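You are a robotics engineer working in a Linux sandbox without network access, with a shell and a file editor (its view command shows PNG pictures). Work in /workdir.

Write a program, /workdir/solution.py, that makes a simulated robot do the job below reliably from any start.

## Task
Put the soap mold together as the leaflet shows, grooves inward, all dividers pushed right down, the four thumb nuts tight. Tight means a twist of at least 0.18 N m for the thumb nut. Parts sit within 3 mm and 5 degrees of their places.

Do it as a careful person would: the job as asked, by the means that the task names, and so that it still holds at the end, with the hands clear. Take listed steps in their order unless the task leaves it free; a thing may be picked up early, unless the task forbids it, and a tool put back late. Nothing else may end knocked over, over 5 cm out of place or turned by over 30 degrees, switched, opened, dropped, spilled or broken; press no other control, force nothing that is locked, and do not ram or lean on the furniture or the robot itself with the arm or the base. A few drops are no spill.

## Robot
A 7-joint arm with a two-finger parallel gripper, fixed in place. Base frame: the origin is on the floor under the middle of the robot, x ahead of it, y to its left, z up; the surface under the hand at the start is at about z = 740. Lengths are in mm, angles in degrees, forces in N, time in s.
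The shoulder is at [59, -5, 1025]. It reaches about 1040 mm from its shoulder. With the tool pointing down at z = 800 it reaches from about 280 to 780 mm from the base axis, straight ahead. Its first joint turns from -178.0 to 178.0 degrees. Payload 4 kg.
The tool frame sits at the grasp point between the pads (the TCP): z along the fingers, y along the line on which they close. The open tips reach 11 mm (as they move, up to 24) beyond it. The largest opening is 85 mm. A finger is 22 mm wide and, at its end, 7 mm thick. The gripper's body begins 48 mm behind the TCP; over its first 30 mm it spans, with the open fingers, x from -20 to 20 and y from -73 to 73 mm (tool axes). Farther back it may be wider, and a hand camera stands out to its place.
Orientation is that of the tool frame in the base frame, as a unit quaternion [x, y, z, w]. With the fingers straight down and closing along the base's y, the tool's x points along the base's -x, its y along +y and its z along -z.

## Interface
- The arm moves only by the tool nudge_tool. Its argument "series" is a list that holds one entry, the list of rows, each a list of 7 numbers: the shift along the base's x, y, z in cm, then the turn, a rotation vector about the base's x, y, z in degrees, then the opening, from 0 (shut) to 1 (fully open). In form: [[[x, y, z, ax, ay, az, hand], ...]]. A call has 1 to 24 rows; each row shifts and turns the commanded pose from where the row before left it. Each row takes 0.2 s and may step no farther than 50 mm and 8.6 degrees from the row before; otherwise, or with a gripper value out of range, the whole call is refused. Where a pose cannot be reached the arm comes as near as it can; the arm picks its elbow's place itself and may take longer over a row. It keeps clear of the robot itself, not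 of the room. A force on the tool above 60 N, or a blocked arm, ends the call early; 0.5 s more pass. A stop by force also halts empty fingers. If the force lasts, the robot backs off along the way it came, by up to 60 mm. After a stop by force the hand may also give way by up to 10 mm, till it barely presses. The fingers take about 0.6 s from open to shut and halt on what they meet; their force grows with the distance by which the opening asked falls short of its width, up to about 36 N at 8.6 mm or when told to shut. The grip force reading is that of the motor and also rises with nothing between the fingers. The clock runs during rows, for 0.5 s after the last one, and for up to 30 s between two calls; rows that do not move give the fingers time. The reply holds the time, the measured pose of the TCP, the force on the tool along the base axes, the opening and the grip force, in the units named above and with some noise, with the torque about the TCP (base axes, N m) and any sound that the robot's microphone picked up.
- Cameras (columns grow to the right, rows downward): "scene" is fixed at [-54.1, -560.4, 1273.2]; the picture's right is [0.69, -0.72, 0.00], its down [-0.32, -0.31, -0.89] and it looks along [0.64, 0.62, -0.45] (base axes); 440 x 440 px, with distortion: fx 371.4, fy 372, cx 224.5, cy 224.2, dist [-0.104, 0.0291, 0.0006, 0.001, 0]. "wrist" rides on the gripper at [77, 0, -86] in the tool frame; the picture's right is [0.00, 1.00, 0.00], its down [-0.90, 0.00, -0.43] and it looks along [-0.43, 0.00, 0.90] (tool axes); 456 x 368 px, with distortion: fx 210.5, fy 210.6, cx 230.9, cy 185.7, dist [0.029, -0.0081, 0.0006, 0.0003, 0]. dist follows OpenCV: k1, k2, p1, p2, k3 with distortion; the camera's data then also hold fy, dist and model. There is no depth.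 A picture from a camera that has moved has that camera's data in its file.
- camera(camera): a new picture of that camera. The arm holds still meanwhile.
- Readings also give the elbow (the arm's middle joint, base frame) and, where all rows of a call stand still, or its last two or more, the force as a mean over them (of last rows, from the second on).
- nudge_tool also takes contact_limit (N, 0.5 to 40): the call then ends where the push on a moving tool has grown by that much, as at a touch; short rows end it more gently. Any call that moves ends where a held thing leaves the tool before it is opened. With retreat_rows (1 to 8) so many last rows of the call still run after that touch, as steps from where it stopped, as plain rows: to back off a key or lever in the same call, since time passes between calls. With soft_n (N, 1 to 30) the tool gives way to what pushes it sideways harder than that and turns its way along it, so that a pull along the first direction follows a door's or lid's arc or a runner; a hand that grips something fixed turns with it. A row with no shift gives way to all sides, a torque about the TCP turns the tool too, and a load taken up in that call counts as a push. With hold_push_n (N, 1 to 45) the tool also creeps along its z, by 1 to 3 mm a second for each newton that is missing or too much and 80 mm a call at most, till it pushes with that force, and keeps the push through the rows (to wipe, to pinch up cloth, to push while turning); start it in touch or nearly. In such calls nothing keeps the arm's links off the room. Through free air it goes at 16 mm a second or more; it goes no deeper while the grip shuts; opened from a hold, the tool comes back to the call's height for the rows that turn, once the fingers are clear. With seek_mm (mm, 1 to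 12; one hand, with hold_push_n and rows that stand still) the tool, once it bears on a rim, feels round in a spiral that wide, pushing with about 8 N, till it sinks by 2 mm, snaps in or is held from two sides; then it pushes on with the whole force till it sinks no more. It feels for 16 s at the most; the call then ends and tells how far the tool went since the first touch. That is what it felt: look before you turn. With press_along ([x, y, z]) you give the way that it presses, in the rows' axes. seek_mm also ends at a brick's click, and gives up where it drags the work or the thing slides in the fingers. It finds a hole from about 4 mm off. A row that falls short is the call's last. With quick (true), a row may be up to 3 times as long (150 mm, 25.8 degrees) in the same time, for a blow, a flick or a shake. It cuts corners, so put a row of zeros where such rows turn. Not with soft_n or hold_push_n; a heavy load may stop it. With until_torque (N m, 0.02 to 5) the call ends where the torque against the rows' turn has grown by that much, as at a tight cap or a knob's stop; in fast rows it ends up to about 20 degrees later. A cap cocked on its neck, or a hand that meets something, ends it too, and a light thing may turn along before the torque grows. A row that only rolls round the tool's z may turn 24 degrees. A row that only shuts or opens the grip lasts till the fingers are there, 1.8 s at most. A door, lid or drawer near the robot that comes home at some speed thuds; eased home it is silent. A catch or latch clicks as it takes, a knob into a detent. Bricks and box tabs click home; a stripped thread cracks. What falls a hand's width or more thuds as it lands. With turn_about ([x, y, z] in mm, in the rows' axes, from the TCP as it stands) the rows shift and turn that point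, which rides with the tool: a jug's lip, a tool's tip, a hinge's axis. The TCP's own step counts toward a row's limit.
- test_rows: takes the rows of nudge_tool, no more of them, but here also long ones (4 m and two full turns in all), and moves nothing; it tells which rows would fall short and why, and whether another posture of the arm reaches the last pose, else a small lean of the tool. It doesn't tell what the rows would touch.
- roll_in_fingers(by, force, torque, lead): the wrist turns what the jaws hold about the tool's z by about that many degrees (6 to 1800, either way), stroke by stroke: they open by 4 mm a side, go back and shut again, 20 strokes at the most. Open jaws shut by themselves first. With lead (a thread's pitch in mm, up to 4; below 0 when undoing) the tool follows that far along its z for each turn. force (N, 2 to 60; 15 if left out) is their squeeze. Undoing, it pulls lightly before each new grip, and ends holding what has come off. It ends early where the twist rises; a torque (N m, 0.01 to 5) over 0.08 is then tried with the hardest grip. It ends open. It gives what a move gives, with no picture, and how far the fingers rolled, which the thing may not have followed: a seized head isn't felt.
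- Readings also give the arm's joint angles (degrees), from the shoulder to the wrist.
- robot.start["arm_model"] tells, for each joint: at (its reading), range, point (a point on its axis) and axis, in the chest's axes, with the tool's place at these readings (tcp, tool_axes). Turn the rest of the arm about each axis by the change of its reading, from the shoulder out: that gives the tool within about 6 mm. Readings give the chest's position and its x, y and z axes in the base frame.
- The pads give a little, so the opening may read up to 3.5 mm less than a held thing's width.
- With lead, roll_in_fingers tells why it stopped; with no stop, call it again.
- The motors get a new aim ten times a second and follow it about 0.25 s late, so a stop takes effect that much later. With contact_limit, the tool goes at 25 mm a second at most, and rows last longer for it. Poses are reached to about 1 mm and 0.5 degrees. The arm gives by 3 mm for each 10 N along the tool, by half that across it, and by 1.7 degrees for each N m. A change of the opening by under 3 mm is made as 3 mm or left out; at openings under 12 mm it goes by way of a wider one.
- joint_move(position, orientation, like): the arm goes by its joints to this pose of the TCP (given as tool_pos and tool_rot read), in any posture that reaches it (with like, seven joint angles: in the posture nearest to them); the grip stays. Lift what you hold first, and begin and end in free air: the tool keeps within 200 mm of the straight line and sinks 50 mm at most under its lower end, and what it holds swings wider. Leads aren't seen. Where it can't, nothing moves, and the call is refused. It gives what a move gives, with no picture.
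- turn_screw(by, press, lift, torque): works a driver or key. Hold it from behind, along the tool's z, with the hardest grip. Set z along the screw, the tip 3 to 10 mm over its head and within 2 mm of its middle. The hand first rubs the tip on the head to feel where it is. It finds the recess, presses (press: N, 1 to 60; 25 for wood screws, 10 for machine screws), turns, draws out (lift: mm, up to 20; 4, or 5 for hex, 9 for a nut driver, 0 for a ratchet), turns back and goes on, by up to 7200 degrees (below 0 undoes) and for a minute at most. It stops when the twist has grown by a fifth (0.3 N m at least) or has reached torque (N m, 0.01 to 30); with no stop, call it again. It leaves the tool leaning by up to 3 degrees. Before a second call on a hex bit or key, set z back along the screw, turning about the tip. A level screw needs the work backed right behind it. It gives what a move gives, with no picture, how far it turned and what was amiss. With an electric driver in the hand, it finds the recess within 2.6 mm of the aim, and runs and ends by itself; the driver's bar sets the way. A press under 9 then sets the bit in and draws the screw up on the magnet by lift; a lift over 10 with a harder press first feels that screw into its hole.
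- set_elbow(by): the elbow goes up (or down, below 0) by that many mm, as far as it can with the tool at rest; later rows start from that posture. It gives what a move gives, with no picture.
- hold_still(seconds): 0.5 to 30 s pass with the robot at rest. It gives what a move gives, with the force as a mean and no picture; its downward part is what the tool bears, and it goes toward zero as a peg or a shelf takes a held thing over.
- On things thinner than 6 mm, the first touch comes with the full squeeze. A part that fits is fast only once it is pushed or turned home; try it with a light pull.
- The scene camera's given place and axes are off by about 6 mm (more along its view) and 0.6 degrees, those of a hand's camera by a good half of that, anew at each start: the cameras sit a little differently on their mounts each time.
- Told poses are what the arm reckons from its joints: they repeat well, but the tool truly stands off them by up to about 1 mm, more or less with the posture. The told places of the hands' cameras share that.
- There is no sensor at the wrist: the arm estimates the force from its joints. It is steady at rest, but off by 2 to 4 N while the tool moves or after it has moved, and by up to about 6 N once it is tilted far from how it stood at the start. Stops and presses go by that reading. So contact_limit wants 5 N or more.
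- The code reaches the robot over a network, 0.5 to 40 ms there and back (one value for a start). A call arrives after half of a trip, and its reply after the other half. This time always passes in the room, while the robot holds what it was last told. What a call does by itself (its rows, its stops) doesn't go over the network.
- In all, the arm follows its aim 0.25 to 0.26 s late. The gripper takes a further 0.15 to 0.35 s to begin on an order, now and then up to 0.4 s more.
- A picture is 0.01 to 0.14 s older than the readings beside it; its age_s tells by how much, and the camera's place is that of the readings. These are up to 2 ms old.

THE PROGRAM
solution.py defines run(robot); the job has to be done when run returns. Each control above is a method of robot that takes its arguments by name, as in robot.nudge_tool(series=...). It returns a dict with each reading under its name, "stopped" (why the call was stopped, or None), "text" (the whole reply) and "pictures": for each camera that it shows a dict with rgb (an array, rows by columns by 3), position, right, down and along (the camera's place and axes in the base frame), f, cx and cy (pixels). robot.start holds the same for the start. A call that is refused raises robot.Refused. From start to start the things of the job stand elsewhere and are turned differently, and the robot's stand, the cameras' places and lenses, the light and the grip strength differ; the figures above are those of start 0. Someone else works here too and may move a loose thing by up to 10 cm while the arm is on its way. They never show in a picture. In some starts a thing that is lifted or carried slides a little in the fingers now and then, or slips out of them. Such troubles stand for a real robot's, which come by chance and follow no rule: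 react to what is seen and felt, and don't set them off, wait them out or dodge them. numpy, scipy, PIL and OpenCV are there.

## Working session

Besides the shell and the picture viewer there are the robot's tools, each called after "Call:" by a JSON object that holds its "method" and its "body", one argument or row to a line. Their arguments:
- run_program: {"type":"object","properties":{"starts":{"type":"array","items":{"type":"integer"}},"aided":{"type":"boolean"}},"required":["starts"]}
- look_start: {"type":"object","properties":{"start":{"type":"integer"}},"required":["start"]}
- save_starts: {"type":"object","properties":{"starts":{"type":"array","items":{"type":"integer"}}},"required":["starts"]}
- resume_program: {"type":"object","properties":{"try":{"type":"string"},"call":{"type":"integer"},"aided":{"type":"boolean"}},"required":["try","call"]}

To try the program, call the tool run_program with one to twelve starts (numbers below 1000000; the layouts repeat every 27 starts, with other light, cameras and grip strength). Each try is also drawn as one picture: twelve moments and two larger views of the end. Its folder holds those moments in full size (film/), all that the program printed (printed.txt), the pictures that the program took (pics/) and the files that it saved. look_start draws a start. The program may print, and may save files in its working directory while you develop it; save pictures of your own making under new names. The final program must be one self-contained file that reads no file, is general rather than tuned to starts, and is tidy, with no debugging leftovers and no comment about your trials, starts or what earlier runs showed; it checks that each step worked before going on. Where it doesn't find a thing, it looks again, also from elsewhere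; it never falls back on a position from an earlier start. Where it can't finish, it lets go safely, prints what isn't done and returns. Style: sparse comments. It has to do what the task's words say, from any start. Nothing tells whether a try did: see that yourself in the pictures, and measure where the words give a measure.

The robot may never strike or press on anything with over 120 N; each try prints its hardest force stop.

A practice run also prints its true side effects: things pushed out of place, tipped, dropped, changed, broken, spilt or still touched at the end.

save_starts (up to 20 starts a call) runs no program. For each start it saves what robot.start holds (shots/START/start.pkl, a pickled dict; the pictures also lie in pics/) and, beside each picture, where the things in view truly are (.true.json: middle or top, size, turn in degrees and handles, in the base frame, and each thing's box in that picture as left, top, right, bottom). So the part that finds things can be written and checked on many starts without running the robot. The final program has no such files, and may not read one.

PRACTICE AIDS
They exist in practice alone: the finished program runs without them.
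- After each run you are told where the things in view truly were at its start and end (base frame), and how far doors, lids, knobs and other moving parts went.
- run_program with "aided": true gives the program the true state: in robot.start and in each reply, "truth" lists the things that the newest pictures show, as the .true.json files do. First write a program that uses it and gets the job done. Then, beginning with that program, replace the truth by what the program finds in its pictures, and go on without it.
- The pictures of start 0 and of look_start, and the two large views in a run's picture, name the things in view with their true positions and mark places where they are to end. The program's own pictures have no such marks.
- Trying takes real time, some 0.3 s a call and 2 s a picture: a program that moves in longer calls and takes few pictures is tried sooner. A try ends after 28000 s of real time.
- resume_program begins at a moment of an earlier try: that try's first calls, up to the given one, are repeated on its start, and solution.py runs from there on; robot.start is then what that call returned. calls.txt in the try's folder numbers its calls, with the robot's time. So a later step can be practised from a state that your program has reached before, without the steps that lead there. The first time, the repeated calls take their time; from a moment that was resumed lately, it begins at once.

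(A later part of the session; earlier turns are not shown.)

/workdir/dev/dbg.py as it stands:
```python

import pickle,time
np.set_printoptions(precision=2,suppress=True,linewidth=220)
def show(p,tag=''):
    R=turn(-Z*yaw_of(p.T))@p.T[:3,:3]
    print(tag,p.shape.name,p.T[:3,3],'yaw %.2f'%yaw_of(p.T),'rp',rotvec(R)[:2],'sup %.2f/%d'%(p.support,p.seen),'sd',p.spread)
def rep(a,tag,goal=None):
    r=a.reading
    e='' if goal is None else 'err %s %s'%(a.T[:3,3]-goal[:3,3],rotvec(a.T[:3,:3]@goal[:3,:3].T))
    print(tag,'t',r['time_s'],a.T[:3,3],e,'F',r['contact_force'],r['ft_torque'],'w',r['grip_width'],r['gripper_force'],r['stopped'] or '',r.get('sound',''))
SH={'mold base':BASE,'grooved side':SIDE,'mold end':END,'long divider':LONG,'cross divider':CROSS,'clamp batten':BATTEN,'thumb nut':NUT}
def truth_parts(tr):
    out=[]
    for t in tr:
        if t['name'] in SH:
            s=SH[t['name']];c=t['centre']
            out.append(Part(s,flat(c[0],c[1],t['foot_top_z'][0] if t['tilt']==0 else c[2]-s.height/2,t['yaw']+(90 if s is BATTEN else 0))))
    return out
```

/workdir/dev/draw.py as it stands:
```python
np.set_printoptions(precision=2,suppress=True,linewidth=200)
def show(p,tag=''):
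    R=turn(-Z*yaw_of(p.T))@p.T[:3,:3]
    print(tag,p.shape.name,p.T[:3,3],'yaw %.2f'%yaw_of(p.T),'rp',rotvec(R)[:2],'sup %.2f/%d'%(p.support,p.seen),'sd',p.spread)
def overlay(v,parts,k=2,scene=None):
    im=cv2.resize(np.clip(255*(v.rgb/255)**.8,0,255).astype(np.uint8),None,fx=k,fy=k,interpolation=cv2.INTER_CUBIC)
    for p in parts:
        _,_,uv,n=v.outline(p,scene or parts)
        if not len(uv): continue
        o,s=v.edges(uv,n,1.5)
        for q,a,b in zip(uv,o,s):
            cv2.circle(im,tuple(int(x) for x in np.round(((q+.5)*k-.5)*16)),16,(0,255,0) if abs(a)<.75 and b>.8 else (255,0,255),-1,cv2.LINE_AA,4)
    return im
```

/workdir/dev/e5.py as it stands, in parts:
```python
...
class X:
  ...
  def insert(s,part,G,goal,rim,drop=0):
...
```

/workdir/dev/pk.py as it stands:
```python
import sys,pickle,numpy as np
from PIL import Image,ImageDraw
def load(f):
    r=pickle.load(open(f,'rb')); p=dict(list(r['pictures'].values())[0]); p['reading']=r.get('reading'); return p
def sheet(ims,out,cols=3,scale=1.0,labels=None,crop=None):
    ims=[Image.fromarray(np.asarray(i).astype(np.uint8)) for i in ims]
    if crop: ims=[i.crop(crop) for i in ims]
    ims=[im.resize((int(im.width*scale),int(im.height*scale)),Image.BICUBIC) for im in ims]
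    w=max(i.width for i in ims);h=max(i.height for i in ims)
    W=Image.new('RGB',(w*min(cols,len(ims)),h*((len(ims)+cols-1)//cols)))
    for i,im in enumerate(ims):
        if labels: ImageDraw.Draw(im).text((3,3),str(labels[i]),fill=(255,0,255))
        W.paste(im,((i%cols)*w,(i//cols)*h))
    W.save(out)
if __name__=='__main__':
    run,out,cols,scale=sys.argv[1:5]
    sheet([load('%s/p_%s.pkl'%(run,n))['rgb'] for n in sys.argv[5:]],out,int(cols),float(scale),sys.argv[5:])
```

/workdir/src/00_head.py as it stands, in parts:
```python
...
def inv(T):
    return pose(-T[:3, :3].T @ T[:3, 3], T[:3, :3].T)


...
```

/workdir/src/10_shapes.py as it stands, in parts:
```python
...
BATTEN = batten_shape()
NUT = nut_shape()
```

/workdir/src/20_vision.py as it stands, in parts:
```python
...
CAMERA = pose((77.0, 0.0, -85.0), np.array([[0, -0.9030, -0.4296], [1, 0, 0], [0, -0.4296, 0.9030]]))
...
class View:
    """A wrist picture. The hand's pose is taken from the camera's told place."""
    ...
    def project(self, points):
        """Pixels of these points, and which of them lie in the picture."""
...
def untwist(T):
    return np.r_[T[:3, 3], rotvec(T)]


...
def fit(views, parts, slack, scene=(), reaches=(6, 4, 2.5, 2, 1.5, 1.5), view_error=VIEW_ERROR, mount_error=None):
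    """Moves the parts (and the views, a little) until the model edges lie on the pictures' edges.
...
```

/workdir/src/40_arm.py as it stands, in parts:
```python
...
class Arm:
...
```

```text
truly, at the end (base frame, mm): mold base middle [655.0, 132.0, 793.0], turned -92.0 degrees; grooved side middle [626.0, 333.0, 771.0], turned 178.0 degrees; mold end middle [629.0, 443.0, 771.0], turned 178.0 degrees; long divider middle [614.0, -67.0, 771.0], turned -2.0 degrees; clamp batten middle [611.0, 621.0, 745.0], turned -90.0 degrees; grooved side middle [628.0, 388.0, 771.0], turned -2.0 degrees; mold end middle [631.0, 488.0, 771.0], turned -2.0 degrees; long divider middle [613.0, -105.0, 771.0], turned -2.0 degrees; clamp batten middle [607.0, -279.0, 754.0], turned -92.0 degrees; cross divider middle [611.0, -143.0, 771.0], turned -2.0 degrees; cross divider middle [610.0, -181.0, 771.0], turned -2.0 degrees; cross divider middle [609.0, -219.0, 771.0], turned -2.0 degrees; thumb nut middle [528.0, 254.0, 756.0], turned -175.0 degrees; thumb nut middle [463.0, 205.0, 756.0], turned 62.0 degrees; thumb nut middle [474.0, 147.0, 756.0], turned -97.0 degrees; thumb nut middle [492.0, 32.0, 756.0], turned -92.0 degrees
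s t 7.8 [ 529.8 -282.1  980.3] err [ 0.03 -0.42  0.3 ] [0.23 0.12 0.  ] F [-1.0, 1.9, 1.4] [-0.23, -0.17, -0.21] w 85.3 0.0  
s t 9.3 [ 381.4 -238.5 1000.5] err [-0.22 -0.04  0.5 ] [ 0.07 -0.16 -0.06] F [2.2, 1.7, 1.9] [-0.11, 0.3, -0.28] w 85.3 0.0  
s t 11.0 [445.1 -62.1 999.7] err [-0.52  0.53 -0.3 ] [0.02 0.26 0.08] F [-0.7, 0.2, 1.1] [0.1, -0.24, -0.09] w 85.3 0.1  
s t 12.9 [432.8 124.1 999.9] err [ 0.23  0.06 -0.1 ] [-0.09 -0.02 -0.25] F [0.8, 0.9, 1.8] [-0.09, -0.11, -0.17] w 85.3 0.0  
s t 14.8 [344.6 289.5 999.9] err [-0.12  0.25 -0.1 ] [-0.09 -0.12 -0.25] F [1.2, 0.3, 1.6] [-0.19, 0.22, 0.01] w 85.3 0.1  
s t 16.3 [488.6 382.1 980.3] err [0.03 0.39 0.3 ] [-0.09  0.36  0.32] F [1.8, 3.1, -0.8] [-0.21, 0.04, -0.04] w 85.3 0.0  
c t 19.6 [614.6 131.9 890.1] err [-0.4 -0.1  0.1] [ 0.15  0.18 -0.02] F [0.4, 3.3, 2.3] [-0.48, -0.04, -0.13] w 85.3 0.0  
c t 22.9 [575.  132.1 900.3] err [0.  0.1 0.3] [ 0.23  0.   -0.11] F [-0.4, 2.1, 0.9] [-0.19, -0.02, -0.1] w 85.3 0.1  
c t 26.2 [615.  132.  889.8] err [ 0.   0.  -0.2] [ 0.32 -0.03 -0.14] F [-0.2, 1.6, 1.6] [-0.09, -0.26, -0.19] w 85.3 0.0

start 4: the program ran to its end; ended at 26 s after 18 calls; force stops 0; side effects: none; picture: runs/010_start4/film.png
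truly, at the start (base frame, mm): mold base middle [551.0, 180.0, 793.0], turned 95.0 degrees; grooved side middle [515.0, 396.0, 771.0], turned -180.0 degrees; mold end middle [515.0, 506.0, 771.0], turned -180.0 degrees; long divider middle [515.0, -4.0, 771.0], turned 0.0 degrees; clamp batten middle [505.0, 666.0, 745.0], turned 89.0 degrees; grooved side middle [515.0, 451.0, 771.0], turned 0.0 degrees; mold end middle [515.0, 551.0, 771.0], turned 0.0 degrees; long divider middle [515.0, -42.0, 771.0], turned 0.0 degrees; clamp batten middle [549.0, -284.0, 745.0], turned 87.0 degrees; cross divider middle [515.0, -80.0, 771.0], turned 0.0 degrees; cross divider middle [515.0, -118.0, 771.0], turned 0.0 degrees; cross divider middle [515.0, -156.0, 771.0], turned 0.0 degrees; thumb nut middle [401.0, 331.0, 756.0], turned 29.0 degrees; thumb nut middle [390.0, 231.0, 756.0], turned -90.0 degrees; thumb nut middle [338.0, 161.0, 752.0], turned 173.0 degrees; thumb nut middle [374.0, 111.0, 756.0], turned 88.0 degrees
truly, at the end (base frame, mm): mold base middle [551.0, 180.0, 793.0], turned 95.0 degrees; grooved side middle [515.0, 396.0, 771.0], turned -180.0 degrees; mold end middle [515.0, 506.0, 771.0], turned -180.0 degrees; long divider middle [515.0, -4.0, 771.0], turned 0.0 degrees; clamp batten middle [505.0, 666.0, 745.0], turned 89.0 degrees; grooved side middle [515.0, 451.0, 771.0], turned 0.0 degrees; mold end middle [515.0, 551.0, 771.0], turned 0.0 degrees; long divider middle [515.0, -42.0, 771.0], turned 0.0 degrees; clamp batten middle [549.0, -284.0, 745.0], turned 87.0 degrees; cross divider middle [515.0, -80.0, 771.0], turned 0.0 degrees; cross divider middle [515.0, -118.0, 771.0], turned 0.0 degrees; cross divider middle [515.0,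 -156.0, 771.0], turned 0.0 degrees; thumb nut middle [401.0, 331.0, 756.0], turned 29.0 degrees; thumb nut middle [390.0, 231.0, 756.0], turned -90.0 degrees; thumb nut middle [338.0, 161.0, 752.0], turned 173.0 degrees; thumb nut middle [374.0, 111.0, 756.0], turned 88.0 degrees
s t 7.1 [ 529.6 -281.7  979.4] err [-0.17 -0.02 -0.6 ] [ 0.13  0.14 -0.03] F [-1.8, -0.6, -1.4] [-0.01, -0.41, -0.12] w 85.1 0.1  
s t 8.8 [ 380.9 -238.2 1000.1] err [-0.72  0.26  0.1 ] [ 0.   -0.24  0.2 ] F [-0.6, -0.5, -0.5] [0.07, -0.38, -0.19] w 85.1 0.0  
s t 10.5 [ 446.2  -62.4 1000. ] err [0.58 0.23 0.  ] [-0.19  0.28 -0.07] F [-1.2, -0.9, 1.3] [0.2, -0.37, 0.03] w 85.1 0.1  
s t 12.3 [ 432.2  124.2 1000.1] err [-0.37  0.16  0.1 ] [0.1  0.   0.01] F [0.2, -2.9, 1.1] [0.34, -0.07, 0.17] w 85.1 0.0  
s t 14.1 [ 344.1  290.1 1000.1] err [-0.62  0.85  0.1 ] [-0.23 -0.05 -0.26] F [-0.2, 0.5, 0.4] [0.04, -0.07, -0.03] w 85.1 0.2  
s t 15.7 [488.2 382.1 979.8] err [-0.37  0.39 -0.2 ] [-0.02  0.15 -0.04] F [-1.0, -0.8, -1.4] [0.14, -0.42, 0.11] w 85.1 0.1  
c t 19.1 [511.2 179.6 890. ] err [ 0.2 -0.4  0. ] [0.06 0.25 0.14] F [0.1, 1.2, -1.0] [-0.22, 0.04, -0.04] w 85.1 0.0  
c t 22.4 [471.3 179.7 899.8] err [ 0.3 -0.3 -0.2] [ 0.11 -0.11 -0.34] F [-0.8, 0.0, 0.8] [-0.03, -0.17, 0.09] w 85.1 0.0  
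c t 25.7 [511.3 180.3 890. ] err [0.3 0.3 0. ] [0.  0.  0.1] F [-1.1, 0.4, 1.3] [-0.03, -0.3, -0.06] w 85.1 0.2

start 5: the program ran to its end; ended at 27 s after 18 calls; force stops 0; side effects: none; picture: runs/010_start5/film.png
truly, at the start (base frame, mm): mold base middle [600.0, 96.0, 793.0], turned -90.0 degrees; grooved side middle [565.0, 296.0, 771.0], turned 180.0 degrees; mold end middle [565.0, 406.0, 771.0], turned 180.0 degrees; long divider middle [565.0, -104.0, 771.0], turned 0.0 degrees; clamp batten middle [587.0, 569.0, 750.0], turned 80.0 degrees; grooved side middle [642.0, 348.0, 771.0], turned 5.0 degrees; mold end middle [565.0, 451.0, 771.0], turned 0.0 degrees; long divider middle [565.0, -142.0, 771.0], turned 0.0 degrees; clamp batten middle [496.0, -333.0, 754.0], turned -84.0 degrees; cross divider middle [565.0, -180.0, 771.0], turned 0.0 degrees; cross divider middle [565.0, -218.0, 771.0], turned 0.0 degrees; cross divider middle [565.0, -256.0, 771.0], turned 0.0 degrees; thumb nut middle [438.0, 250.0, 756.0], turned -143.0 degrees; thumb nut middle [379.0, 178.0, 747.0], turned -30.0 degrees; thumb nut middle [386.0, 52.0, 752.0], turned -116.0 degrees; thumb nut middle [385.0, 1.0, 750.0], turned 166.0 degrees
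truly, at the end (base frame, mm): mold base middle [600.0, 96.0, 793.0], turned -90.0 degrees; grooved side middle [565.0, 296.0, 771.0], turned 180.0 degrees; mold end middle [565.0, 406.0, 771.0], turned 180.0 degrees; long divider middle [565.0, -104.0, 771.0], turned 0.0 degrees; clamp batten middle [587.0, 569.0, 750.0], turned 80.0 degrees; grooved side middle [642.0, 348.0, 771.0], turned 5.0 degrees; mold end middle [565.0, 451.0, 771.0], turned 0.0 degrees; long divider middle [565.0, -142.0, 771.0], turned 0.0 degrees; clamp batten middle [496.0, -333.0, 754.0], turned -84.0 degrees; cross divider middle [565.0, -180.0, 771.0], turned 0.0 degrees; cross divider middle [565.0, -218.0, 771.0], turned 0.0 degrees; cross divider middle [565.0, -256.0, 771.0], turned 0.0 degrees; thumb nut middle [438.0, 250.0, 756.0], turned -143.0 degrees; thumb nut middle [379.0, 178.0, 747.0], turned -30.0 degrees; thumb nut middle [386.0, 52.0, 752.0], turned -116.0 degrees; thumb nut middle [385.0, 1.0, 750.0], turned 166.0 degrees
s t 7.4 [ 529.8 -281.5  980.1] err [0.03 0.18 0.1 ] [ 0.15  0.25 -0.04] F [-1.0, 0.2, 0.5] [-0.44, -0.25, 0.33] w 85.1 0.0  
s t 8.9 [ 381.3 -238.   999.9] err [-0.32  0.46 -0.1 ] [-0.25 -0.3   0.13] F [0.4, 0.9, 1.3] [-0.16, 0.04, 0.24] w 85.1 0.1  
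s t 10.8 [ 445.9  -62.4 1000.1] err [0.28 0.23 0.1 ] [-0.06  0.14 -0.17] F [1.4, -0.7, 1.0] [-0.06, -0.21, 0.33] w 85.1 0.1  
s t 13.2 [ 432.9  123.1 1000.6] err [ 0.33 -0.94  0.6 ] [-0.12  0.22 -0.26] F [2.0, 0.1, 0.7] [-0.17, 0.26, 0.38] w 85.1 0.1  
s t 15.0 [ 344.6  289.1 1000.5] err [-0.12 -0.15  0.5 ] [-0.04  0.02 -0.12] F [1.2, 0.8, 0.4] [-0.18, -0.13, 0.18] w 85.1 0.1  
s t 16.6 [489.  381.6 980. ] err [ 0.43 -0.11  0.  ] [-0.28 -0.09  0.23] F [1.3, 0.9, 1.4] [-0.57, 0.15, 0.3] w 85.1 0.1  
c t 20.0 [560.7  95.1 890.1] err [ 0.7 -0.9  0.1] [-0.09  0.07 -0.18] F [1.2, 2.5, 1.0] [-0.46, -0.09, 0.24] w 85.1 0.1  
c t 24.0 [519.7  96.2 899.8] err [-0.3  0.2 -0.2] [ 0.23 -0.11  0.11] F [1.4, 2.5, 1.2] [-0.34, 0.01, 0.15] w 85.1 0.0  
c t 27.4 [560.   95.8 889.1] err [ 0.  -0.2 -0.9] [0.09 0.07 0.02] F [1.0, 1.8, 2.4] [-0.62, -0.17, 0.28] w 85.1 0.1

start 6: the program ran to its end; ended at 27 s after 18 calls; force stops 0; side effects: none; picture: runs/010_start6/film.png
truly, at the start (base frame, mm): mold base middle [659.0, 193.0, 793.0], turned -90.0 degrees; grooved side middle [623.0, 393.0, 771.0], turned -180.0 degrees; mold end middle [623.0, 503.0, 771.0], turned -180.0 degrees; long divider middle [624.0, -7.0, 771.0], turned 0.0 degrees; clamp batten middle [534.0, 643.0, 753.0], turned 115.0 degrees; grooved side middle [623.0, 448.0, 771.0], turned 0.0 degrees; mold end middle [623.0, 548.0, 771.0], turned 0.0 degrees; long divider middle [624.0, -45.0, 771.0], turned 0.0 degrees; clamp batten middle [664.0, -306.0, 750.0], turned 127.0 degrees; cross divider middle [624.0, -83.0, 771.0], turned 0.0 degrees; cross divider middle [624.0, -121.0, 771.0], turned 0.0 degrees; cross divider middle [624.0, -159.0, 771.0], turned 0.0 degrees;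 thumb nut middle [466.0, 259.0, 756.0], turned 75.0 degrees; thumb nut middle [481.0, 202.0, 756.0], turned -17.0 degrees; thumb nut middle [465.0, 139.0, 756.0], turned -105.0 degrees; thumb nut middle [525.0, 118.0, 756.0], turned 180.0 degrees
truly, at the end (base frame, mm): mold base middle [659.0, 193.0, 793.0], turned -90.0 degrees; grooved side middle [623.0, 393.0, 771.0], turned -180.0 degrees; mold end middle [623.0, 503.0, 771.0], turned -180.0 degrees; long divider middle [624.0, -7.0, 771.0], turned 0.0 degrees; clamp batten middle [534.0, 643.0, 753.0], turned 115.0 degrees; grooved side middle [623.0, 448.0, 771.0], turned 0.0 degrees; mold end middle [623.0, 548.0, 771.0], turned 0.0 degrees; long divider middle [624.0, -45.0, 771.0], turned 0.0 degrees; clamp batten middle [664.0, -306.0, 750.0], turned 127.0 degrees; cross divider middle [624.0, -83.0, 771.0], turned 0.0 degrees; cross divider middle [624.0, -121.0, 771.0], turned 0.0 degrees; cross divider middle [624.0, -159.0, 771.0], turned 0.0 degrees; thumb nut middle [466.0, 259.0, 756.0], turned 75.0 degrees; thumb nut middle [481.0, 202.0, 756.0], turned -17.0 degrees; thumb nut middle [465.0, 139.0, 756.0], turned -105.0 degrees; thumb nut middle [525.0, 118.0, 756.0], turned 180.0 degrees
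s t 7.0 [ 529.5 -282.1  980.3] err [-0.27 -0.42  0.3 ] [-0.01  0.03 -0.08] F [-0.3, 1.0, -0.4] [0.04, -0.12, -0.01] w 85.2 0.0  
s t 8.6 [ 381.4 -238.7 1000.5] err [-0.22 -0.24  0.5 ] [-0.16 -0.07  0.04] F [1.5, 0.5, 0.3] [0.09, 0.23, -0.1] w 85.2 0.1  
s t 10.4 [ 445.4  -62.3 1000.1] err [-0.22  0.33  0.1 ] [ 0.17  0.25 -0.12] F [1.5, -0.4, 1.3] [0.09, 0.12, 0.09] w 85.2 0.1  
s t 13.0 [ 432.3  123.7 1000.6] err [-0.27 -0.34  0.6 ] [ 0.06 -0.1  -0.36] F [1.2, -2.4, 0.5] [0.49, -0.09, 0.1] w 85.2 0.1  
s t 14.7 [ 344.7  288.8 1000.2] err [-0.02 -0.45  0.2 ] [-0.39 -0.13  0.08] F [1.4, -0.2, -0.9] [0.13, 0.04, 0.05] w 85.2 0.0  
s t 16.3 [488.7 382.  979.9] err [ 0.13  0.29 -0.1 ] [-0.06  0.14  0.06] F [2.2, 0.9, 1.3] [-0.09, 0.16, 0.15] w 85.2 0.1  
c t 20.4 [619.1 192.9 890.7] err [ 0.1 -0.1  0.7] [ 0.09 -0.07 -0.18] F [2.0, 1.0, -0.5] [-0.11, 0.2, -0.05] w 85.2 0.0  
c t 23.9 [579.3 193.  900.6] err [0.3 0.  0.6] [ 0.11 -0.11 -0.11] F [1.2, 1.5, 0.1] [-0.1, 0.35, 0.09] w 85.2 0.0  
c t 27.2 [619.5 193.3 890.5] err [0.5 0.3 0.5] [ 0.16 -0.01 -0.3 ] F [0.4, 1.4, -0.1] [-0.15, 0.05, -0.08] w 85.2 0.1

start 7: the program ran to its end; ended at 26 s after 18 calls; force stops 0; side effects: none; picture: runs/010_start7/film.png
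truly, at the start (base frame, mm): mold base middle [650.0, 196.0, 793.0], turned -90.0 degrees; grooved side middle [615.0, 396.0, 771.0], turned 180.0 degrees; mold end middle [615.0, 506.0, 771.0], turned 180.0 degrees; long divider middle [615.0, -4.0, 771.0], turned 0.0 degrees; clamp batten middle [602.0, 668.0, 751.0], turned 60.0 degrees; grooved side middle [615.0, 451.0, 771.0], turned 0.0 degrees; mold end middle [615.0, 551.0, 771.0], turned 0.0 degrees; long divider middle [615.0, -42.0, 771.0], turned 0.0 degrees; clamp batten middle [710.0, -300.0, 745.0], turned -86.0 degrees; cross divider middle [615.0, -80.0, 771.0], turned 0.0 degrees; cross divider middle [615.0, -118.0, 771.0], turned 0.0 degrees; cross divider middle [615.0, -156.0, 771.0], turned 0.0 degrees; thumb nut middle [435.0, 363.0, 750.0], turned 173.0 degrees; thumb nut middle [490.0, 231.0, 756.0], turned -90.0 degrees; thumb nut middle [516.0, 172.0, 756.0], turned -145.0 degrees; thumb nut middle [506.0, 111.0, 756.0], turned -3.0 degrees
truly, at the end (base frame, mm): mold base middle [650.0, 196.0, 793.0], turned -90.0 degrees; grooved side middle [615.0, 396.0, 771.0], turned 180.0 degrees; mold end middle [615.0, 506.0, 771.0], turned 180.0 degrees; long divider middle [615.0, -4.0, 771.0], turned 0.0 degrees; clamp batten middle [602.0, 668.0, 751.0], turned 60.0 degrees; grooved side middle [615.0, 451.0, 771.0], turned 0.0 degrees; mold end middle [615.0, 551.0, 771.0], turned 0.0 degrees; long divider middle [615.0, -42.0, 771.0], turned 0.0 degrees; clamp batten middle [710.0, -300.0, 745.0], turned -86.0 degrees; cross divider middle [615.0, -80.0, 771.0], turned 0.0 degrees; cross divider middle [615.0, -118.0, 771.0], turned 0.0 degrees; cross divider middle [615.0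, -156.0, 771.0], turned 0.0 degrees; thumb nut middle [435.0, 363.0, 750.0], turned 173.0 degrees; thumb nut middle [490.0, 231.0, 756.0], turned -90.0 degrees; thumb nut middle [516.0, 172.0, 756.0], turned -145.0 degrees; thumb nut middle [506.0, 111.0, 756.0], turned -3.0 degrees
s t 7.6 [ 529.6 -281.7  979.5] err [-0.17 -0.02 -0.5 ] [ 0.02  0.02 -0.19] F [0.6, -0.3, 2.9] [0.02, 0.31, 0.21] w 85.2 0.1  
s t 9.3 [ 381.2 -238.5 1000.5] err [-0.42 -0.04  0.5 ] [-0.04  0.01  0.17] F [0.3, -0.7, 0.8] [0.06, 0.09, 0.09] w 85.2 0.1  
s t 11.1 [ 445.8  -61.8 1000.4] err [0.18 0.83 0.4 ] [-0.11  0.03  0.06] F [1.3, 0.4, 2.1] [-0.19, 0.11, 0.0] w 85.2 0.1  
s t 12.9 [432.  124.1 999.5] err [-0.57  0.06 -0.5 ] [-0.13 -0.14  0.08] F [0.9, -0.6, 3.0] [-0.02, 0.26, 0.16] w 85.2 0.0  
s t 14.7 [343.9 289.7 999.9] err [-0.82  0.45 -0.1 ] [0.04 0.03 0.15] F [1.0, 0.1, 1.2] [-0.01, 0.24, 0.13] w 85.2 0.0  
s t 16.2 [488.9 381.9 979.6] err [ 0.33  0.19 -0.4 ] [-0.16  0.22  0.28] F [2.1, 0.3, 2.1] [-0.14, 0.37, 0.14] w 85.2 0.1  
c t 19.5 [609.5 196.4 890.4] err [-0.5  0.4  0.4] [ 0.15  0.18 -0.18] F [0.6, -0.6, 2.1] [0.07, 0.2, 0.09] w 85.2 0.1  
c t 22.8 [569.9 196.6 900.5] err [-0.1  0.6  0.5] [ 0.23 -0.11  0.  ] F [0.0, -0.8, 1.6] [0.14, -0.03, 0.03] w 85.2 0.0  
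c t 26.1 [610.  196.2 890. ] err [0.  0.2 0. ] [ 0.16 -0.01  0.18] F [0.2, -1.0, 0.1] [0.09, 0.12, 0.02] w 85.2 0.1

start 8: the program ran to its end; ended at 27 s after 18 calls; force stops 0; side effects: none; picture: runs/010_start8/film.png
truly, at the start (base frame, mm): mold base middle [650.0, 96.0, 793.0], turned -90.0 degrees; grooved side middle [602.0, 300.0, 771.0], turned -4.0 degrees; mold end middle [615.0, 406.0, 771.0], turned 180.0 degrees; long divider middle [615.0, -104.0, 771.0], turned 0.0 degrees; clamp batten middle [615.0, 546.0, 752.0], turned 101.0 degrees; grooved side middle [615.0, 351.0, 771.0], turned 0.0 degrees; mold end middle [615.0, 451.0, 771.0], turned 0.0 degrees; long divider middle [615.0, -142.0, 771.0], turned 0.0 degrees; clamp batten middle [644.0, -398.0, 751.0], turned 139.0 degrees; cross divider middle [615.0, -180.0, 771.0], turned 0.0 degrees; cross divider middle [615.0, -218.0, 771.0], turned 0.0 degrees; cross divider middle [615.0, -256.0, 771.0], turned 0.0 degrees; thumb nut middle [517.0, 249.0, 756.0], turned 30.0 degrees; thumb nut middle [513.0, 186.0, 756.0], turned -118.0 degrees; thumb nut middle [458.0, 47.0, 756.0], turned -157.0 degrees; thumb nut middle [490.0, -9.0, 756.0], turned -90.0 degrees
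truly, at the end (base frame, mm): mold base middle [650.0, 96.0, 793.0], turned -90.0 degrees; grooved side middle [602.0, 300.0, 771.0], turned -4.0 degrees; mold end middle [615.0, 406.0, 771.0], turned 180.0 degrees; long divider middle [615.0, -104.0, 771.0], turned 0.0 degrees; clamp batten middle [615.0, 546.0, 752.0], turned 101.0 degrees; grooved side middle [615.0, 351.0, 771.0], turned 0.0 degrees; mold end middle [615.0, 451.0, 771.0], turned 0.0 degrees; long divider middle [615.0, -142.0, 771.0], turned 0.0 degrees; clamp batten middle [644.0, -398.0, 751.0], turned 139.0 degrees; cross divider middle [615.0, -180.0, 771.0], turned 0.0 degrees; cross divider middle [615.0, -218.0, 771.0], turned 0.0 degrees; cross divider middle [615.0, -256.0, 771.0], turned 0.0 degrees; thumb nut middle [517.0, 249.0, 756.0], turned 30.0 degrees; thumb nut middle [513.0, 186.0, 756.0], turned -118.0 degrees; thumb nut middle [458.0, 47.0, 756.0], turned -157.0 degrees; thumb nut middle [490.0, -9.0, 756.0], turned -90.0 degrees
s t 8.1 [ 529.4 -281.4  980.1] err [-0.37  0.28  0.1 ] [-0.06  0.04 -0.32] F [-0.5, 0.3, -1.4] [-0.11, 0.01, -0.05] w 85.1 0.0  
s t 9.7 [ 381.  -238.6 1000.6] err [-0.62 -0.14  0.6 ] [-0.14 -0.32  0.18] F [0.6, 0.3, -2.1] [0.08, 0.0, -0.07] w 85.1 0.0  
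s t 11.6 [ 445.9  -62.2 1000. ] err [0.28 0.43 0.  ] [-0.06 -0.09 -0.28] F [0.1, 0.0, -0.5] [-0.1, -0.06, 0.07] w 85.1 0.0  
s t 13.5 [ 432.2  124.1 1000.3] err [-0.37  0.06  0.3 ] [ 0.12  0.01 -0.1 ] F [-0.1, 1.4, -1.7] [-0.24, -0.13, -0.08] w 85.1 0.1  
s t 15.4 [ 344.8  289.6 1000.3] err [0.08 0.35 0.3 ] [-0.18  0.09 -0.13] F [0.7, 0.8, -0.2] [-0.15, 0.02, -0.08] w 85.1 0.0  
s t 16.9 [488.1 382.3 979.4] err [-0.47  0.59 -0.6 ] [ 0.08  0.19 -0.01] F [-0.7, 1.2, -0.7] [-0.15, -0.12, -0.22] w 85.1 0.0  
c t 20.4 [609.9  95.4 889.8] err [-0.1 -0.6 -0.2] [ 0.24  0.1  -0.18] F [-0.1, 1.0, 0.1] [-0.16, 0.15, 0.07] w 85.1 0.1  
c t 23.8 [569.6  96.4 899.8] err [-0.4  0.4 -0.2] [ 0.    0.23 -0.34] F [0.1, 0.5, -0.4] [-0.01, 0.11, -0.06] w 85.1 0.0  
c t 27.3 [610.   96.4 890. ] err [0.  0.4 0. ] [0.   0.   0.02] F [-0.4, 1.0, -1.5] [-0.21, 0.09, 0.02] w 85.1 0.0

start 9: the program ran to its end; ended at 26 s after 18 calls; force stops 0; side effects: none; picture: runs/010_start9/film.png
truly, at the start (base frame, mm): mold base middle [550.0, 96.0, 793.0], turned -90.0 degrees; grooved side middle [515.0, 296.0, 771.0], turned 180.0 degrees; mold end middle [515.0, 406.0, 771.0], turned 180.0 degrees; long divider middle [515.0, -104.0, 771.0], turned 0.0 degrees; clamp batten middle [566.0, 513.0, 754.0], turned 77.0 degrees; grooved side middle [515.0, 351.0, 771.0], turned 0.0 degrees; mold end middle [515.0, 451.0, 771.0], turned 0.0 degrees; long divider middle [515.0, -142.0, 771.0], turned 0.0 degrees; clamp batten middle [517.0, -390.0, 750.0], turned -124.0 degrees; cross divider middle [515.0, -180.0, 771.0], turned 0.0 degrees; cross divider middle [515.0, -218.0, 771.0], turned 0.0 degrees; cross divider middle [515.0, -256.0, 771.0], turned 0.0 degrees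; thumb nut middle [347.0, 203.0, 756.0], turned 66.0 degrees; thumb nut middle [335.0, 110.0, 750.0], turned 125.0 degrees; thumb nut middle [333.0, 55.0, 750.0], turned 56.0 degrees; thumb nut middle [407.0, 9.0, 756.0], turned -135.0 degrees
truly, at the end (base frame, mm): mold base middle [550.0, 96.0, 793.0], turned -90.0 degrees; grooved side middle [515.0, 296.0, 771.0], turned 180.0 degrees; mold end middle [515.0, 406.0, 771.0], turned 180.0 degrees; long divider middle [515.0, -104.0, 771.0], turned 0.0 degrees; clamp batten middle [566.0, 513.0, 754.0], turned 77.0 degrees; grooved side middle [515.0, 351.0, 771.0], turned 0.0 degrees; mold end middle [515.0, 451.0, 771.0], turned 0.0 degrees; long divider middle [515.0, -142.0, 771.0], turned 0.0 degrees; clamp batten middle [517.0, -390.0, 750.0], turned -124.0 degrees; cross divider middle [515.0, -180.0, 771.0], turned 0.0 degrees; cross divider middle [515.0, -218.0, 771.0], turned 0.0 degrees; cross divider middle [515.0, -256.0, 771.0], turned 0.0 degrees; thumb nut middle [347.0, 203.0, 756.0], turned 66.0 degrees; thumb nut middle [335.0, 110.0, 750.0], turned 125.0 degrees; thumb nut middle [333.0, 55.0, 750.0], turned 56.0 degrees; thumb nut middle [407.0, 9.0, 756.0], turned -135.0 degrees
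s t 7.3 [ 530.2 -281.1  980. ] err [0.43 0.58 0.  ] [-0.01  0.18  0.05] F [-1.1, -0.8, -3.3] [-0.2, -0.33, -0.02] w 85.3 0.0  
s t 8.9 [ 381.4 -238.  1000.5] err [-0.22  0.46  0.5 ] [-0.07 -0.24 -0.07] F [0.2, 1.6, -1.6] [-0.29, -0.07, -0.27] w 85.3 0.1  
s t 10.8 [445.9 -62.3 999.9] err [ 0.28  0.33 -0.1 ] [ 0.14  0.14 -0.01] F [-0.6, -1.8, -1.9] [0.02, -0.17, 0.07] w 85.3 0.0  
s t 12.7 [432.7 124.3 999.6] err [ 0.13  0.26 -0.4 ] [-0.02 -0.01 -0.01] F [-1.1, 1.4, -4.2] [-0.19, -0.41, -0.17] w 85.3 0.0  
s t 14.4 [344.5 289.6 999.8] err [-0.22  0.35 -0.2 ] [-0.39  0.01 -0.17] F [0.6, -1.4, -2.8] [0.21, -0.21, 0.12] w 85.3 0.1  
s t 15.9 [488.9 381.7 979.7] err [ 0.33 -0.01 -0.3 ] [-0.06  0.37  0.22] F [-1.6, 0.4, -4.0] [-0.06, -0.53, -0.07] w 85.3 0.1  
c t 19.2 [510.4  95.9 889.9] err [ 0.4 -0.1 -0.1] [0.24 0.1  0.14] F [-1.3, 0.7, -0.9] [-0.09, -0.19, 0.03] w 85.3 0.0  
c t 22.5 [469.8  96.4 899.7] err [-0.2  0.4 -0.3] [ 0.23 -0.11  0.23] F [-1.3, 1.3, -1.9] [-0.32, -0.26, -0.02] w 85.3 0.1  
c t 25.8 [510.4  95.9 890.4] err [ 0.4 -0.1  0.4] [-0.01 -0.16 -0.14] F [-0.2, 2.1, -1.6] [-0.44, -0.14, -0.14] w 85.3 0.1

start 10: the program ran to its end; ended at 28 s after 18 calls; force stops 0; side effects: none; picture: runs/010_start10/film.png
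truly, at the start (base frame, mm): mold base middle [704.0, 110.0, 793.0], turned -92.0 degrees; grooved side middle [675.0, 311.0, 771.0], turned 178.0 degrees; mold end middle [679.0, 421.0, 771.0], turned 178.0 degrees; long divider middle [663.0, -89.0, 771.0], turned -2.0 degrees; clamp batten middle [677.0, 572.0, 752.0], turned -51.0 degrees; grooved side middle [677.0, 366.0, 771.0], turned -2.0 degrees; mold end middle [680.0, 466.0, 771.0], turned -2.0 degrees; long divider middle [662.0, -127.0, 771.0], turned -2.0 degrees; clamp batten middle [666.0, -379.0, 751.0], turned -135.0 degrees; cross divider middle [661.0, -165.0, 771.0], turned -2.0 degrees; cross divider middle [660.0, -203.0, 771.0], turned -2.0 degrees; cross divider middle [659.0, -241.0, 771.0], turned -2.0 degrees; thumb nut middle [487.0, 224.0, 753.0], turned 92.0 degrees; thumb nut middle [530.0, 136.0, 756.0], turned -54.0 degrees; thumb nut middle [518.0, 61.0, 756.0], turned -98.0 degrees; thumb nut middle [541.0, 10.0, 756.0], turned -92.0 degrees
truly, at the end (base frame, mm): mold base middle [704.0, 110.0, 793.0], turned -92.0 degrees; grooved side middle [675.0, 311.0, 771.0], turned 178.0 degrees; mold end middle [679.0, 421.0, 771.0], turned 178.0 degrees; long divider middle [663.0, -89.0, 771.0], turned -2.0 degrees; clamp batten middle [677.0, 572.0, 752.0], turned -51.0 degrees; grooved side middle [677.0, 366.0, 771.0], turned -2.0 degrees; mold end middle [680.0, 466.0, 771.0], turned -2.0 degrees; long divider middle [662.0, -127.0, 771.0], turned -2.0 degrees; clamp batten middle [666.0, -379.0, 751.0], turned -135.0 degrees; cross divider middle [661.0, -165.0, 771.0], turned -2.0 degrees; cross divider middle [660.0, -203.0, 771.0], turned -2.0 degrees; cross divider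 middle [659.0, -241.0, 771.0], turned -2.0 degrees; thumb nut middle [487.0, 224.0, 753.0], turned 92.0 degrees; thumb nut middle [530.0, 136.0, 756.0], turned -54.0 degrees; thumb nut middle [518.0, 61.0, 756.0], turned -98.0 degrees; thumb nut middle [541.0, 10.0, 756.0], turned -92.0 degrees
s t 9.1 [ 529.9 -281.6  980.2] err [0.13 0.08 0.2 ] [ 0.1  -0.11 -0.15] F [-1.0, 0.0, -0.8] [0.03, -0.21, -0.12] w 85.1 0.1  
s t 10.8 [ 381.3 -238.3 1000.1] err [-0.32  0.16  0.1 ] [-0.06 -0.1   0.06] F [0.4, 1.1, 1.1] [-0.03, 0.14, -0.06] w 85.1 0.0  
s t 12.5 [ 445.5  -62.7 1000. ] err [-0.12 -0.07  0.  ] [-0.09  0.02 -0.06] F [-1.3, 0.4, 1.0] [0.02, -0.14, -0.13] w 85.1 0.1  
s t 14.4 [ 432.1  124.5 1000.1] err [-0.47  0.46  0.1 ] [ 0.01 -0.35  0.1 ] F [-1.8, 0.2, 0.1] [0.06, -0.23, -0.11] w 85.1 0.0  
s t 16.3 [344.4 289.5 999.7] err [-0.32  0.25 -0.3 ] [-0.07 -0.01  0.13] F [-1.0, 0.4, 0.8] [-0.06, -0.1, -0.02] w 85.1 0.0  
s t 18.0 [488.1 382.2 980.1] err [-0.47  0.49  0.1 ] [-0.06  0.14  0.06] F [0.1, 0.4, 1.4] [-0.14, 0.12, -0.22] w 85.1 0.2  
c t 21.3 [663.5 110.2 889.9] err [-0.5  0.2 -0.1] [ 0.01 -0.16 -0.02] F [-0.1, 0.6, 1.0] [-0.1, 0.03, 0.02] w 85.1 0.0  
c t 24.6 [624.1 109.9 900. ] err [ 0.1 -0.1  0. ] [ 0.11 -0.11 -0.11] F [-0.8, 0.0, 0.2] [0.01, -0.08, -0.06] w 85.1 0.0  
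c t 28.0 [664.  110.3 889.4] err [ 0.   0.3 -0.6] [ 0.18  0.15 -0.14] F [-0.9, 0.2, 0.9] [0.01, -0.13, 0.03] w 85.1 0.1

start 11: the program ran to its end; ended at 27 s after 18 calls; force stops 0; side effects: none; picture: runs/010_start11/film.png
truly, at the start (base frame, mm): mold base middle [711.0, 102.0, 793.0], turned -89.0 degrees; grooved side middle [672.0, 302.0, 771.0], turned -179.0 degrees; mold end middle [671.0, 412.0, 771.0], turned -179.0 degrees; long divider middle [679.0, -98.0, 771.0], turned 1.0 degrees; clamp batten middle [633.0, 517.0, 754.0], turned -91.0 degrees; grooved side middle [671.0, 357.0, 771.0], turned 1.0 degrees; mold end middle [670.0, 457.0, 771.0], turned 1.0 degrees; long divider middle [680.0, -136.0, 771.0], turned 1.0 degrees; clamp batten middle [654.0, -394.0, 751.0], turned -27.0 degrees; cross divider middle [680.0, -174.0, 771.0], turned 1.0 degrees; cross divider middle [681.0, -212.0, 771.0], turned 1.0 degrees; cross divider middle [682.0, -250.0, 771.0], turned 1.0 degrees; thumb nut middle [518.0, 197.0, 756.0], turned 110.0 degrees; thumb nut middle [550.0, 135.0, 756.0], turned -89.0 degrees; thumb nut middle [482.0, 97.0, 747.0], turned 157.0 degrees; thumb nut middle [537.0, 52.0, 756.0], turned -96.0 degrees
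truly, at the end (base frame, mm): mold base middle [711.0, 102.0, 793.0], turned -89.0 degrees; grooved side middle [672.0, 302.0, 771.0], turned -179.0 degrees; mold end middle [671.0, 412.0, 771.0], turned -179.0 degrees; long divider middle [679.0, -98.0, 771.0], turned 1.0 degrees; clamp batten middle [633.0, 517.0, 754.0], turned -91.0 degrees; grooved side middle [671.0, 357.0, 771.0], turned 1.0 degrees; mold end middle [670.0, 457.0, 771.0], turned 1.0 degrees; long divider middle [680.0, -136.0, 771.0], turned 1.0 degrees; clamp batten middle [654.0, -394.0, 751.0], turned -27.0 degrees; cross divider middle [680.0, -174.0, 771.0], turned 1.0 degrees; cross divider middle [681.0, -212.0, 771.0], turned 1.0 degrees; cross divider middle [682.0, -250.0, 771.0], turned 1.0 degrees; thumb nut middle [518.0, 197.0, 756.0], turned 110.0 degrees; thumb nut middle [550.0, 135.0, 756.0], turned -89.0 degrees; thumb nut middle [482.0, 97.0, 747.0], turned 157.0 degrees; thumb nut middle [537.0, 52.0, 756.0], turned -96.0 degrees
s t 8.1 [ 530.1 -281.5  980.3] err [0.33 0.18 0.3 ] [ 0.05  0.16 -0.17] F [-0.5, -0.3, 0.3] [0.2, -0.37, 0.0] w 85.1 0.1  
s t 9.7 [ 381.3 -238.8 1000.1] err [-0.32 -0.34  0.1 ] [-0.04 -0.13 -0.08] F [0.8, -1.2, -0.2] [0.29, -0.17, 0.07] w 85.1 0.1  
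s t 11.5 [ 445.1  -62.3 1000.2] err [-0.52  0.33  0.2 ] [-0.09  0.02 -0.06] F [-0.5, -1.6, 0.4] [0.41, -0.28, 0.02] w 85.1 0.0  
s t 13.4 [ 432.2  124.  1000.1] err [-0.37 -0.04  0.1 ] [-0.24 -0.04 -0.05] F [0.9, 0.4, 0.2] [0.23, -0.18, 0.06] w 85.1 0.1  
s t 15.2 [344.1 289.1 999.8] err [-0.62 -0.15 -0.2 ] [-0.26 -0.08 -0.01] F [1.1, 0.3, 0.5] [0.23, -0.13, -0.06] w 85.1 0.0  
s t 16.9 [488.2 381.9 979.8] err [-0.37  0.19 -0.2 ] [-0.28  0.22 -0.13] F [-0.4, -0.4, 0.8] [0.29, -0.19, 0.1] w 85.1 0.0  
c t 20.3 [671.2 101.9 889.9] err [ 0.2 -0.1 -0.1] [ 0.16  0.01 -0.02] F [-0.1, 0.7, 0.6] [0.02, -0.23, -0.02] w 85.1 0.0  
c t 23.7 [631.1 102.5 900.3] err [0.1 0.5 0.3] [ 0.11 -0.11  0.  ] F [1.1, -1.3, 1.0] [0.47, -0.01, 0.12] w 85.1 0.1  
c t 27.1 [671.1 101.7 889.6] err [ 0.1 -0.3 -0.4] [ 0.    0.   -0.23] F [-0.1, -0.9, 0.5] [0.27, -0.05, -0.09] w 85.1 0.1
```

```bash
cd /workdir
python3 - <<'E'
import sys,pickle;sys.path.insert(0,'dev')
from pk import sheet
ims=[pickle.load(open('runs/010_start%d/d_%s.pkl'%(s,k),'rb'))['pic']['rgb'] for s in (10,7) for k in ['s5','s4','s3','s2','s1','s0','c0','c1']]
sheet(ims,'v/a.png',4,1.0)
E
```

```text
(no output)
```

View /workdir/v/a.png

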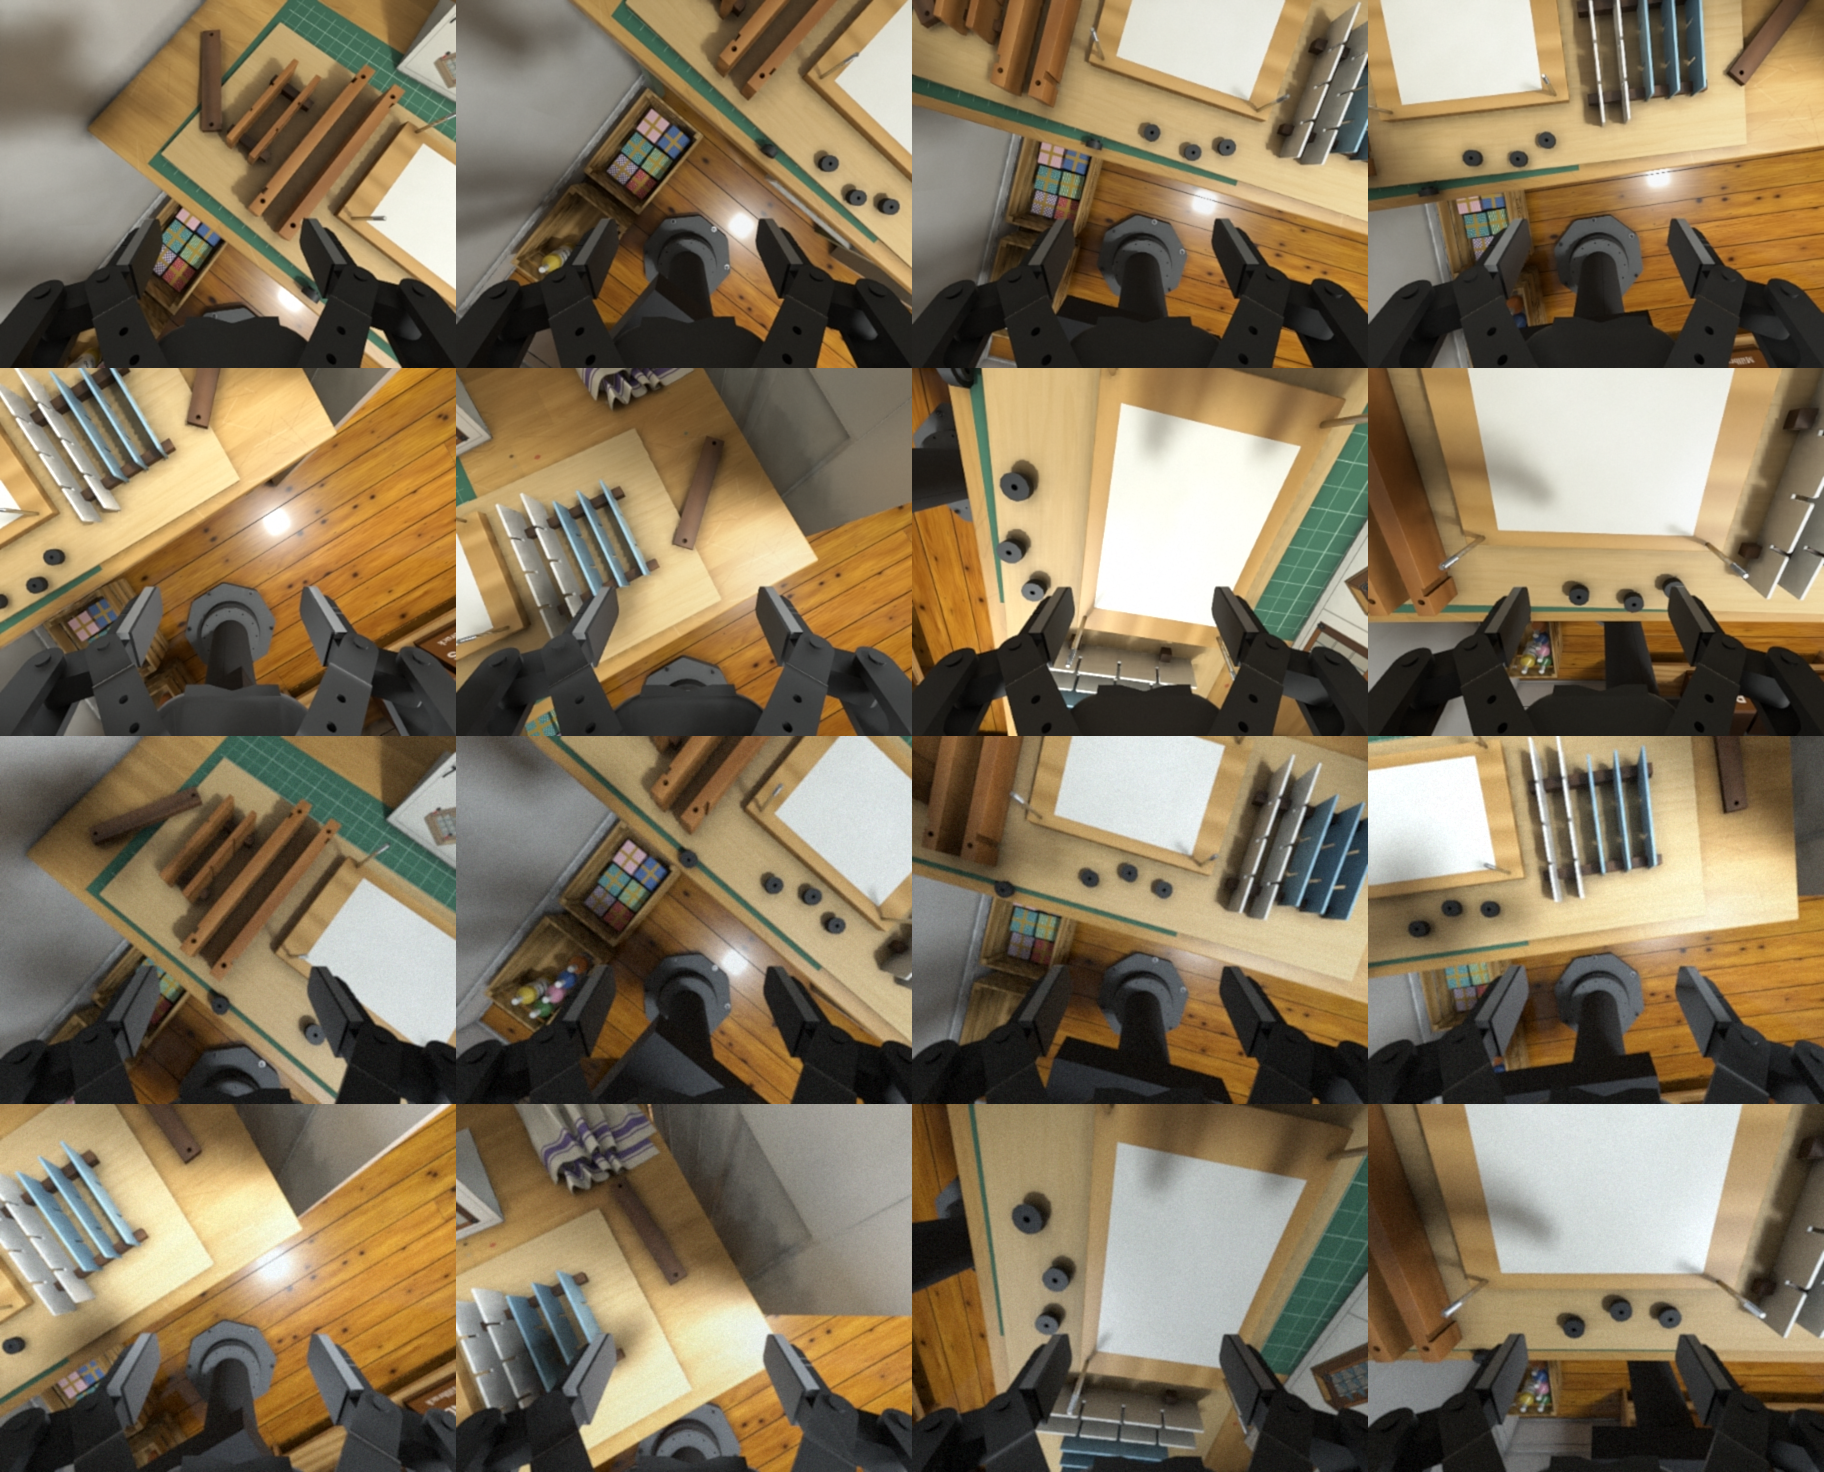

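```bash
cd /workdir && cat > dev/env.py <<'E'
import glob,sys,os,json
os.chdir('/workdir');sys.path.insert(0,'dev')
for f in sorted(glob.glob('src/[0-8]*.py'))+['dev/dbg.py','dev/draw.py']: exec(compile(open(f).read(),f,'exec'))
from pk import sheet
from PIL import Image
def loadv(f,mount):
    d=pickle.load(open(f,'rb'));v=View(d['pic'],d['opening'],mount);v.truth=d.get('truth');return v
E
cat > dev/t3.py <<'E'
exec(open('/workdir/dev/env.py').read())
s=9;mount=CAMERA.copy();V={k:loadv('runs/010_start%d/d_%s.pkl'%(s,k),mount) for k in 's0 s1 s2 s3 s4 s5 c0 c1 c2'.split()}
tr={}
for v in V.values():
    for t in v.truth: tr[(t['name'],tuple(t['centre']))]=t
for t in tr.values():
    if t['name'] not in SH or t['tilt']: print({k:t[k] for k in ('name','centre','size','yaw','tilt','foot_top_z')})
W=truth_parts(tr.values());P=[p for p in W if p.shape not in(NUT,BATTEN)]
fit(list(V.values()),P,(1,1,.3,.1,.1,.5),W,reaches=(8,5,3,2,1.5),mount_error=(4,4,4,.5,.5,.5));print(untwist(inv(CAMERA)@mount))
ims=[]
for k,(y0,y1),z in (('s0',(-480,20),749),('s0',(-480,20),761),('s5',(220,720),749),('s5',(220,720),761)):
    xs,ys=np.meshgrid(np.arange(760,290,-.6),np.arange(y1,y0,-.6),indexing='ij')
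    uv,ok=V[k].project(np.stack([xs,ys,0*xs+z],-1));im=cv2.remap(V[k].rgb,uv.astype(np.float32),None,cv2.INTER_CUBIC).clip(0,255).astype(np.uint8)
    for x in range(-200,250,50): r=int((760-515-x)/.6);im[r,::6]=(255,0,255);cv2.putText(im,str(x),(0,r),0,.5,(255,0,255))
    for y in range(-600,650,50):
        c=int((y1-96-y)/.6)
        if 0<=c<im.shape[1]: im[::6,c]=(255,0,255);cv2.putText(im,str(y),(c,15),0,.5,(255,0,255))
    ims.append(im)
sheet(ims,'v/a.png',2)
E
python3 dev/t3.py
```

```text
{'name': 'clamp batten', 'centre': [517.0, -390.0, 750.0], 'size': [34.0, 204.0, 10.0], 'yaw': -124.0, 'tilt': 4, 'foot_top_z': [740.0, 761.0]}
{'name': 'thumb nut', 'centre': [335.0, 110.0, 750.0], 'size': [28.0, 28.0, 15.0], 'yaw': 125.0, 'tilt': 17, 'foot_top_z': [737.0, 763.0]}
{'name': 'thumb nut', 'centre': [333.0, 55.0, 750.0], 'size': [28.0, 28.0, 15.0], 'yaw': 56.0, 'tilt': 23, 'foot_top_z': [736.0, 764.0]}
[ 2.09 -0.23  1.65 -0.1  -0.32  0.16]
```

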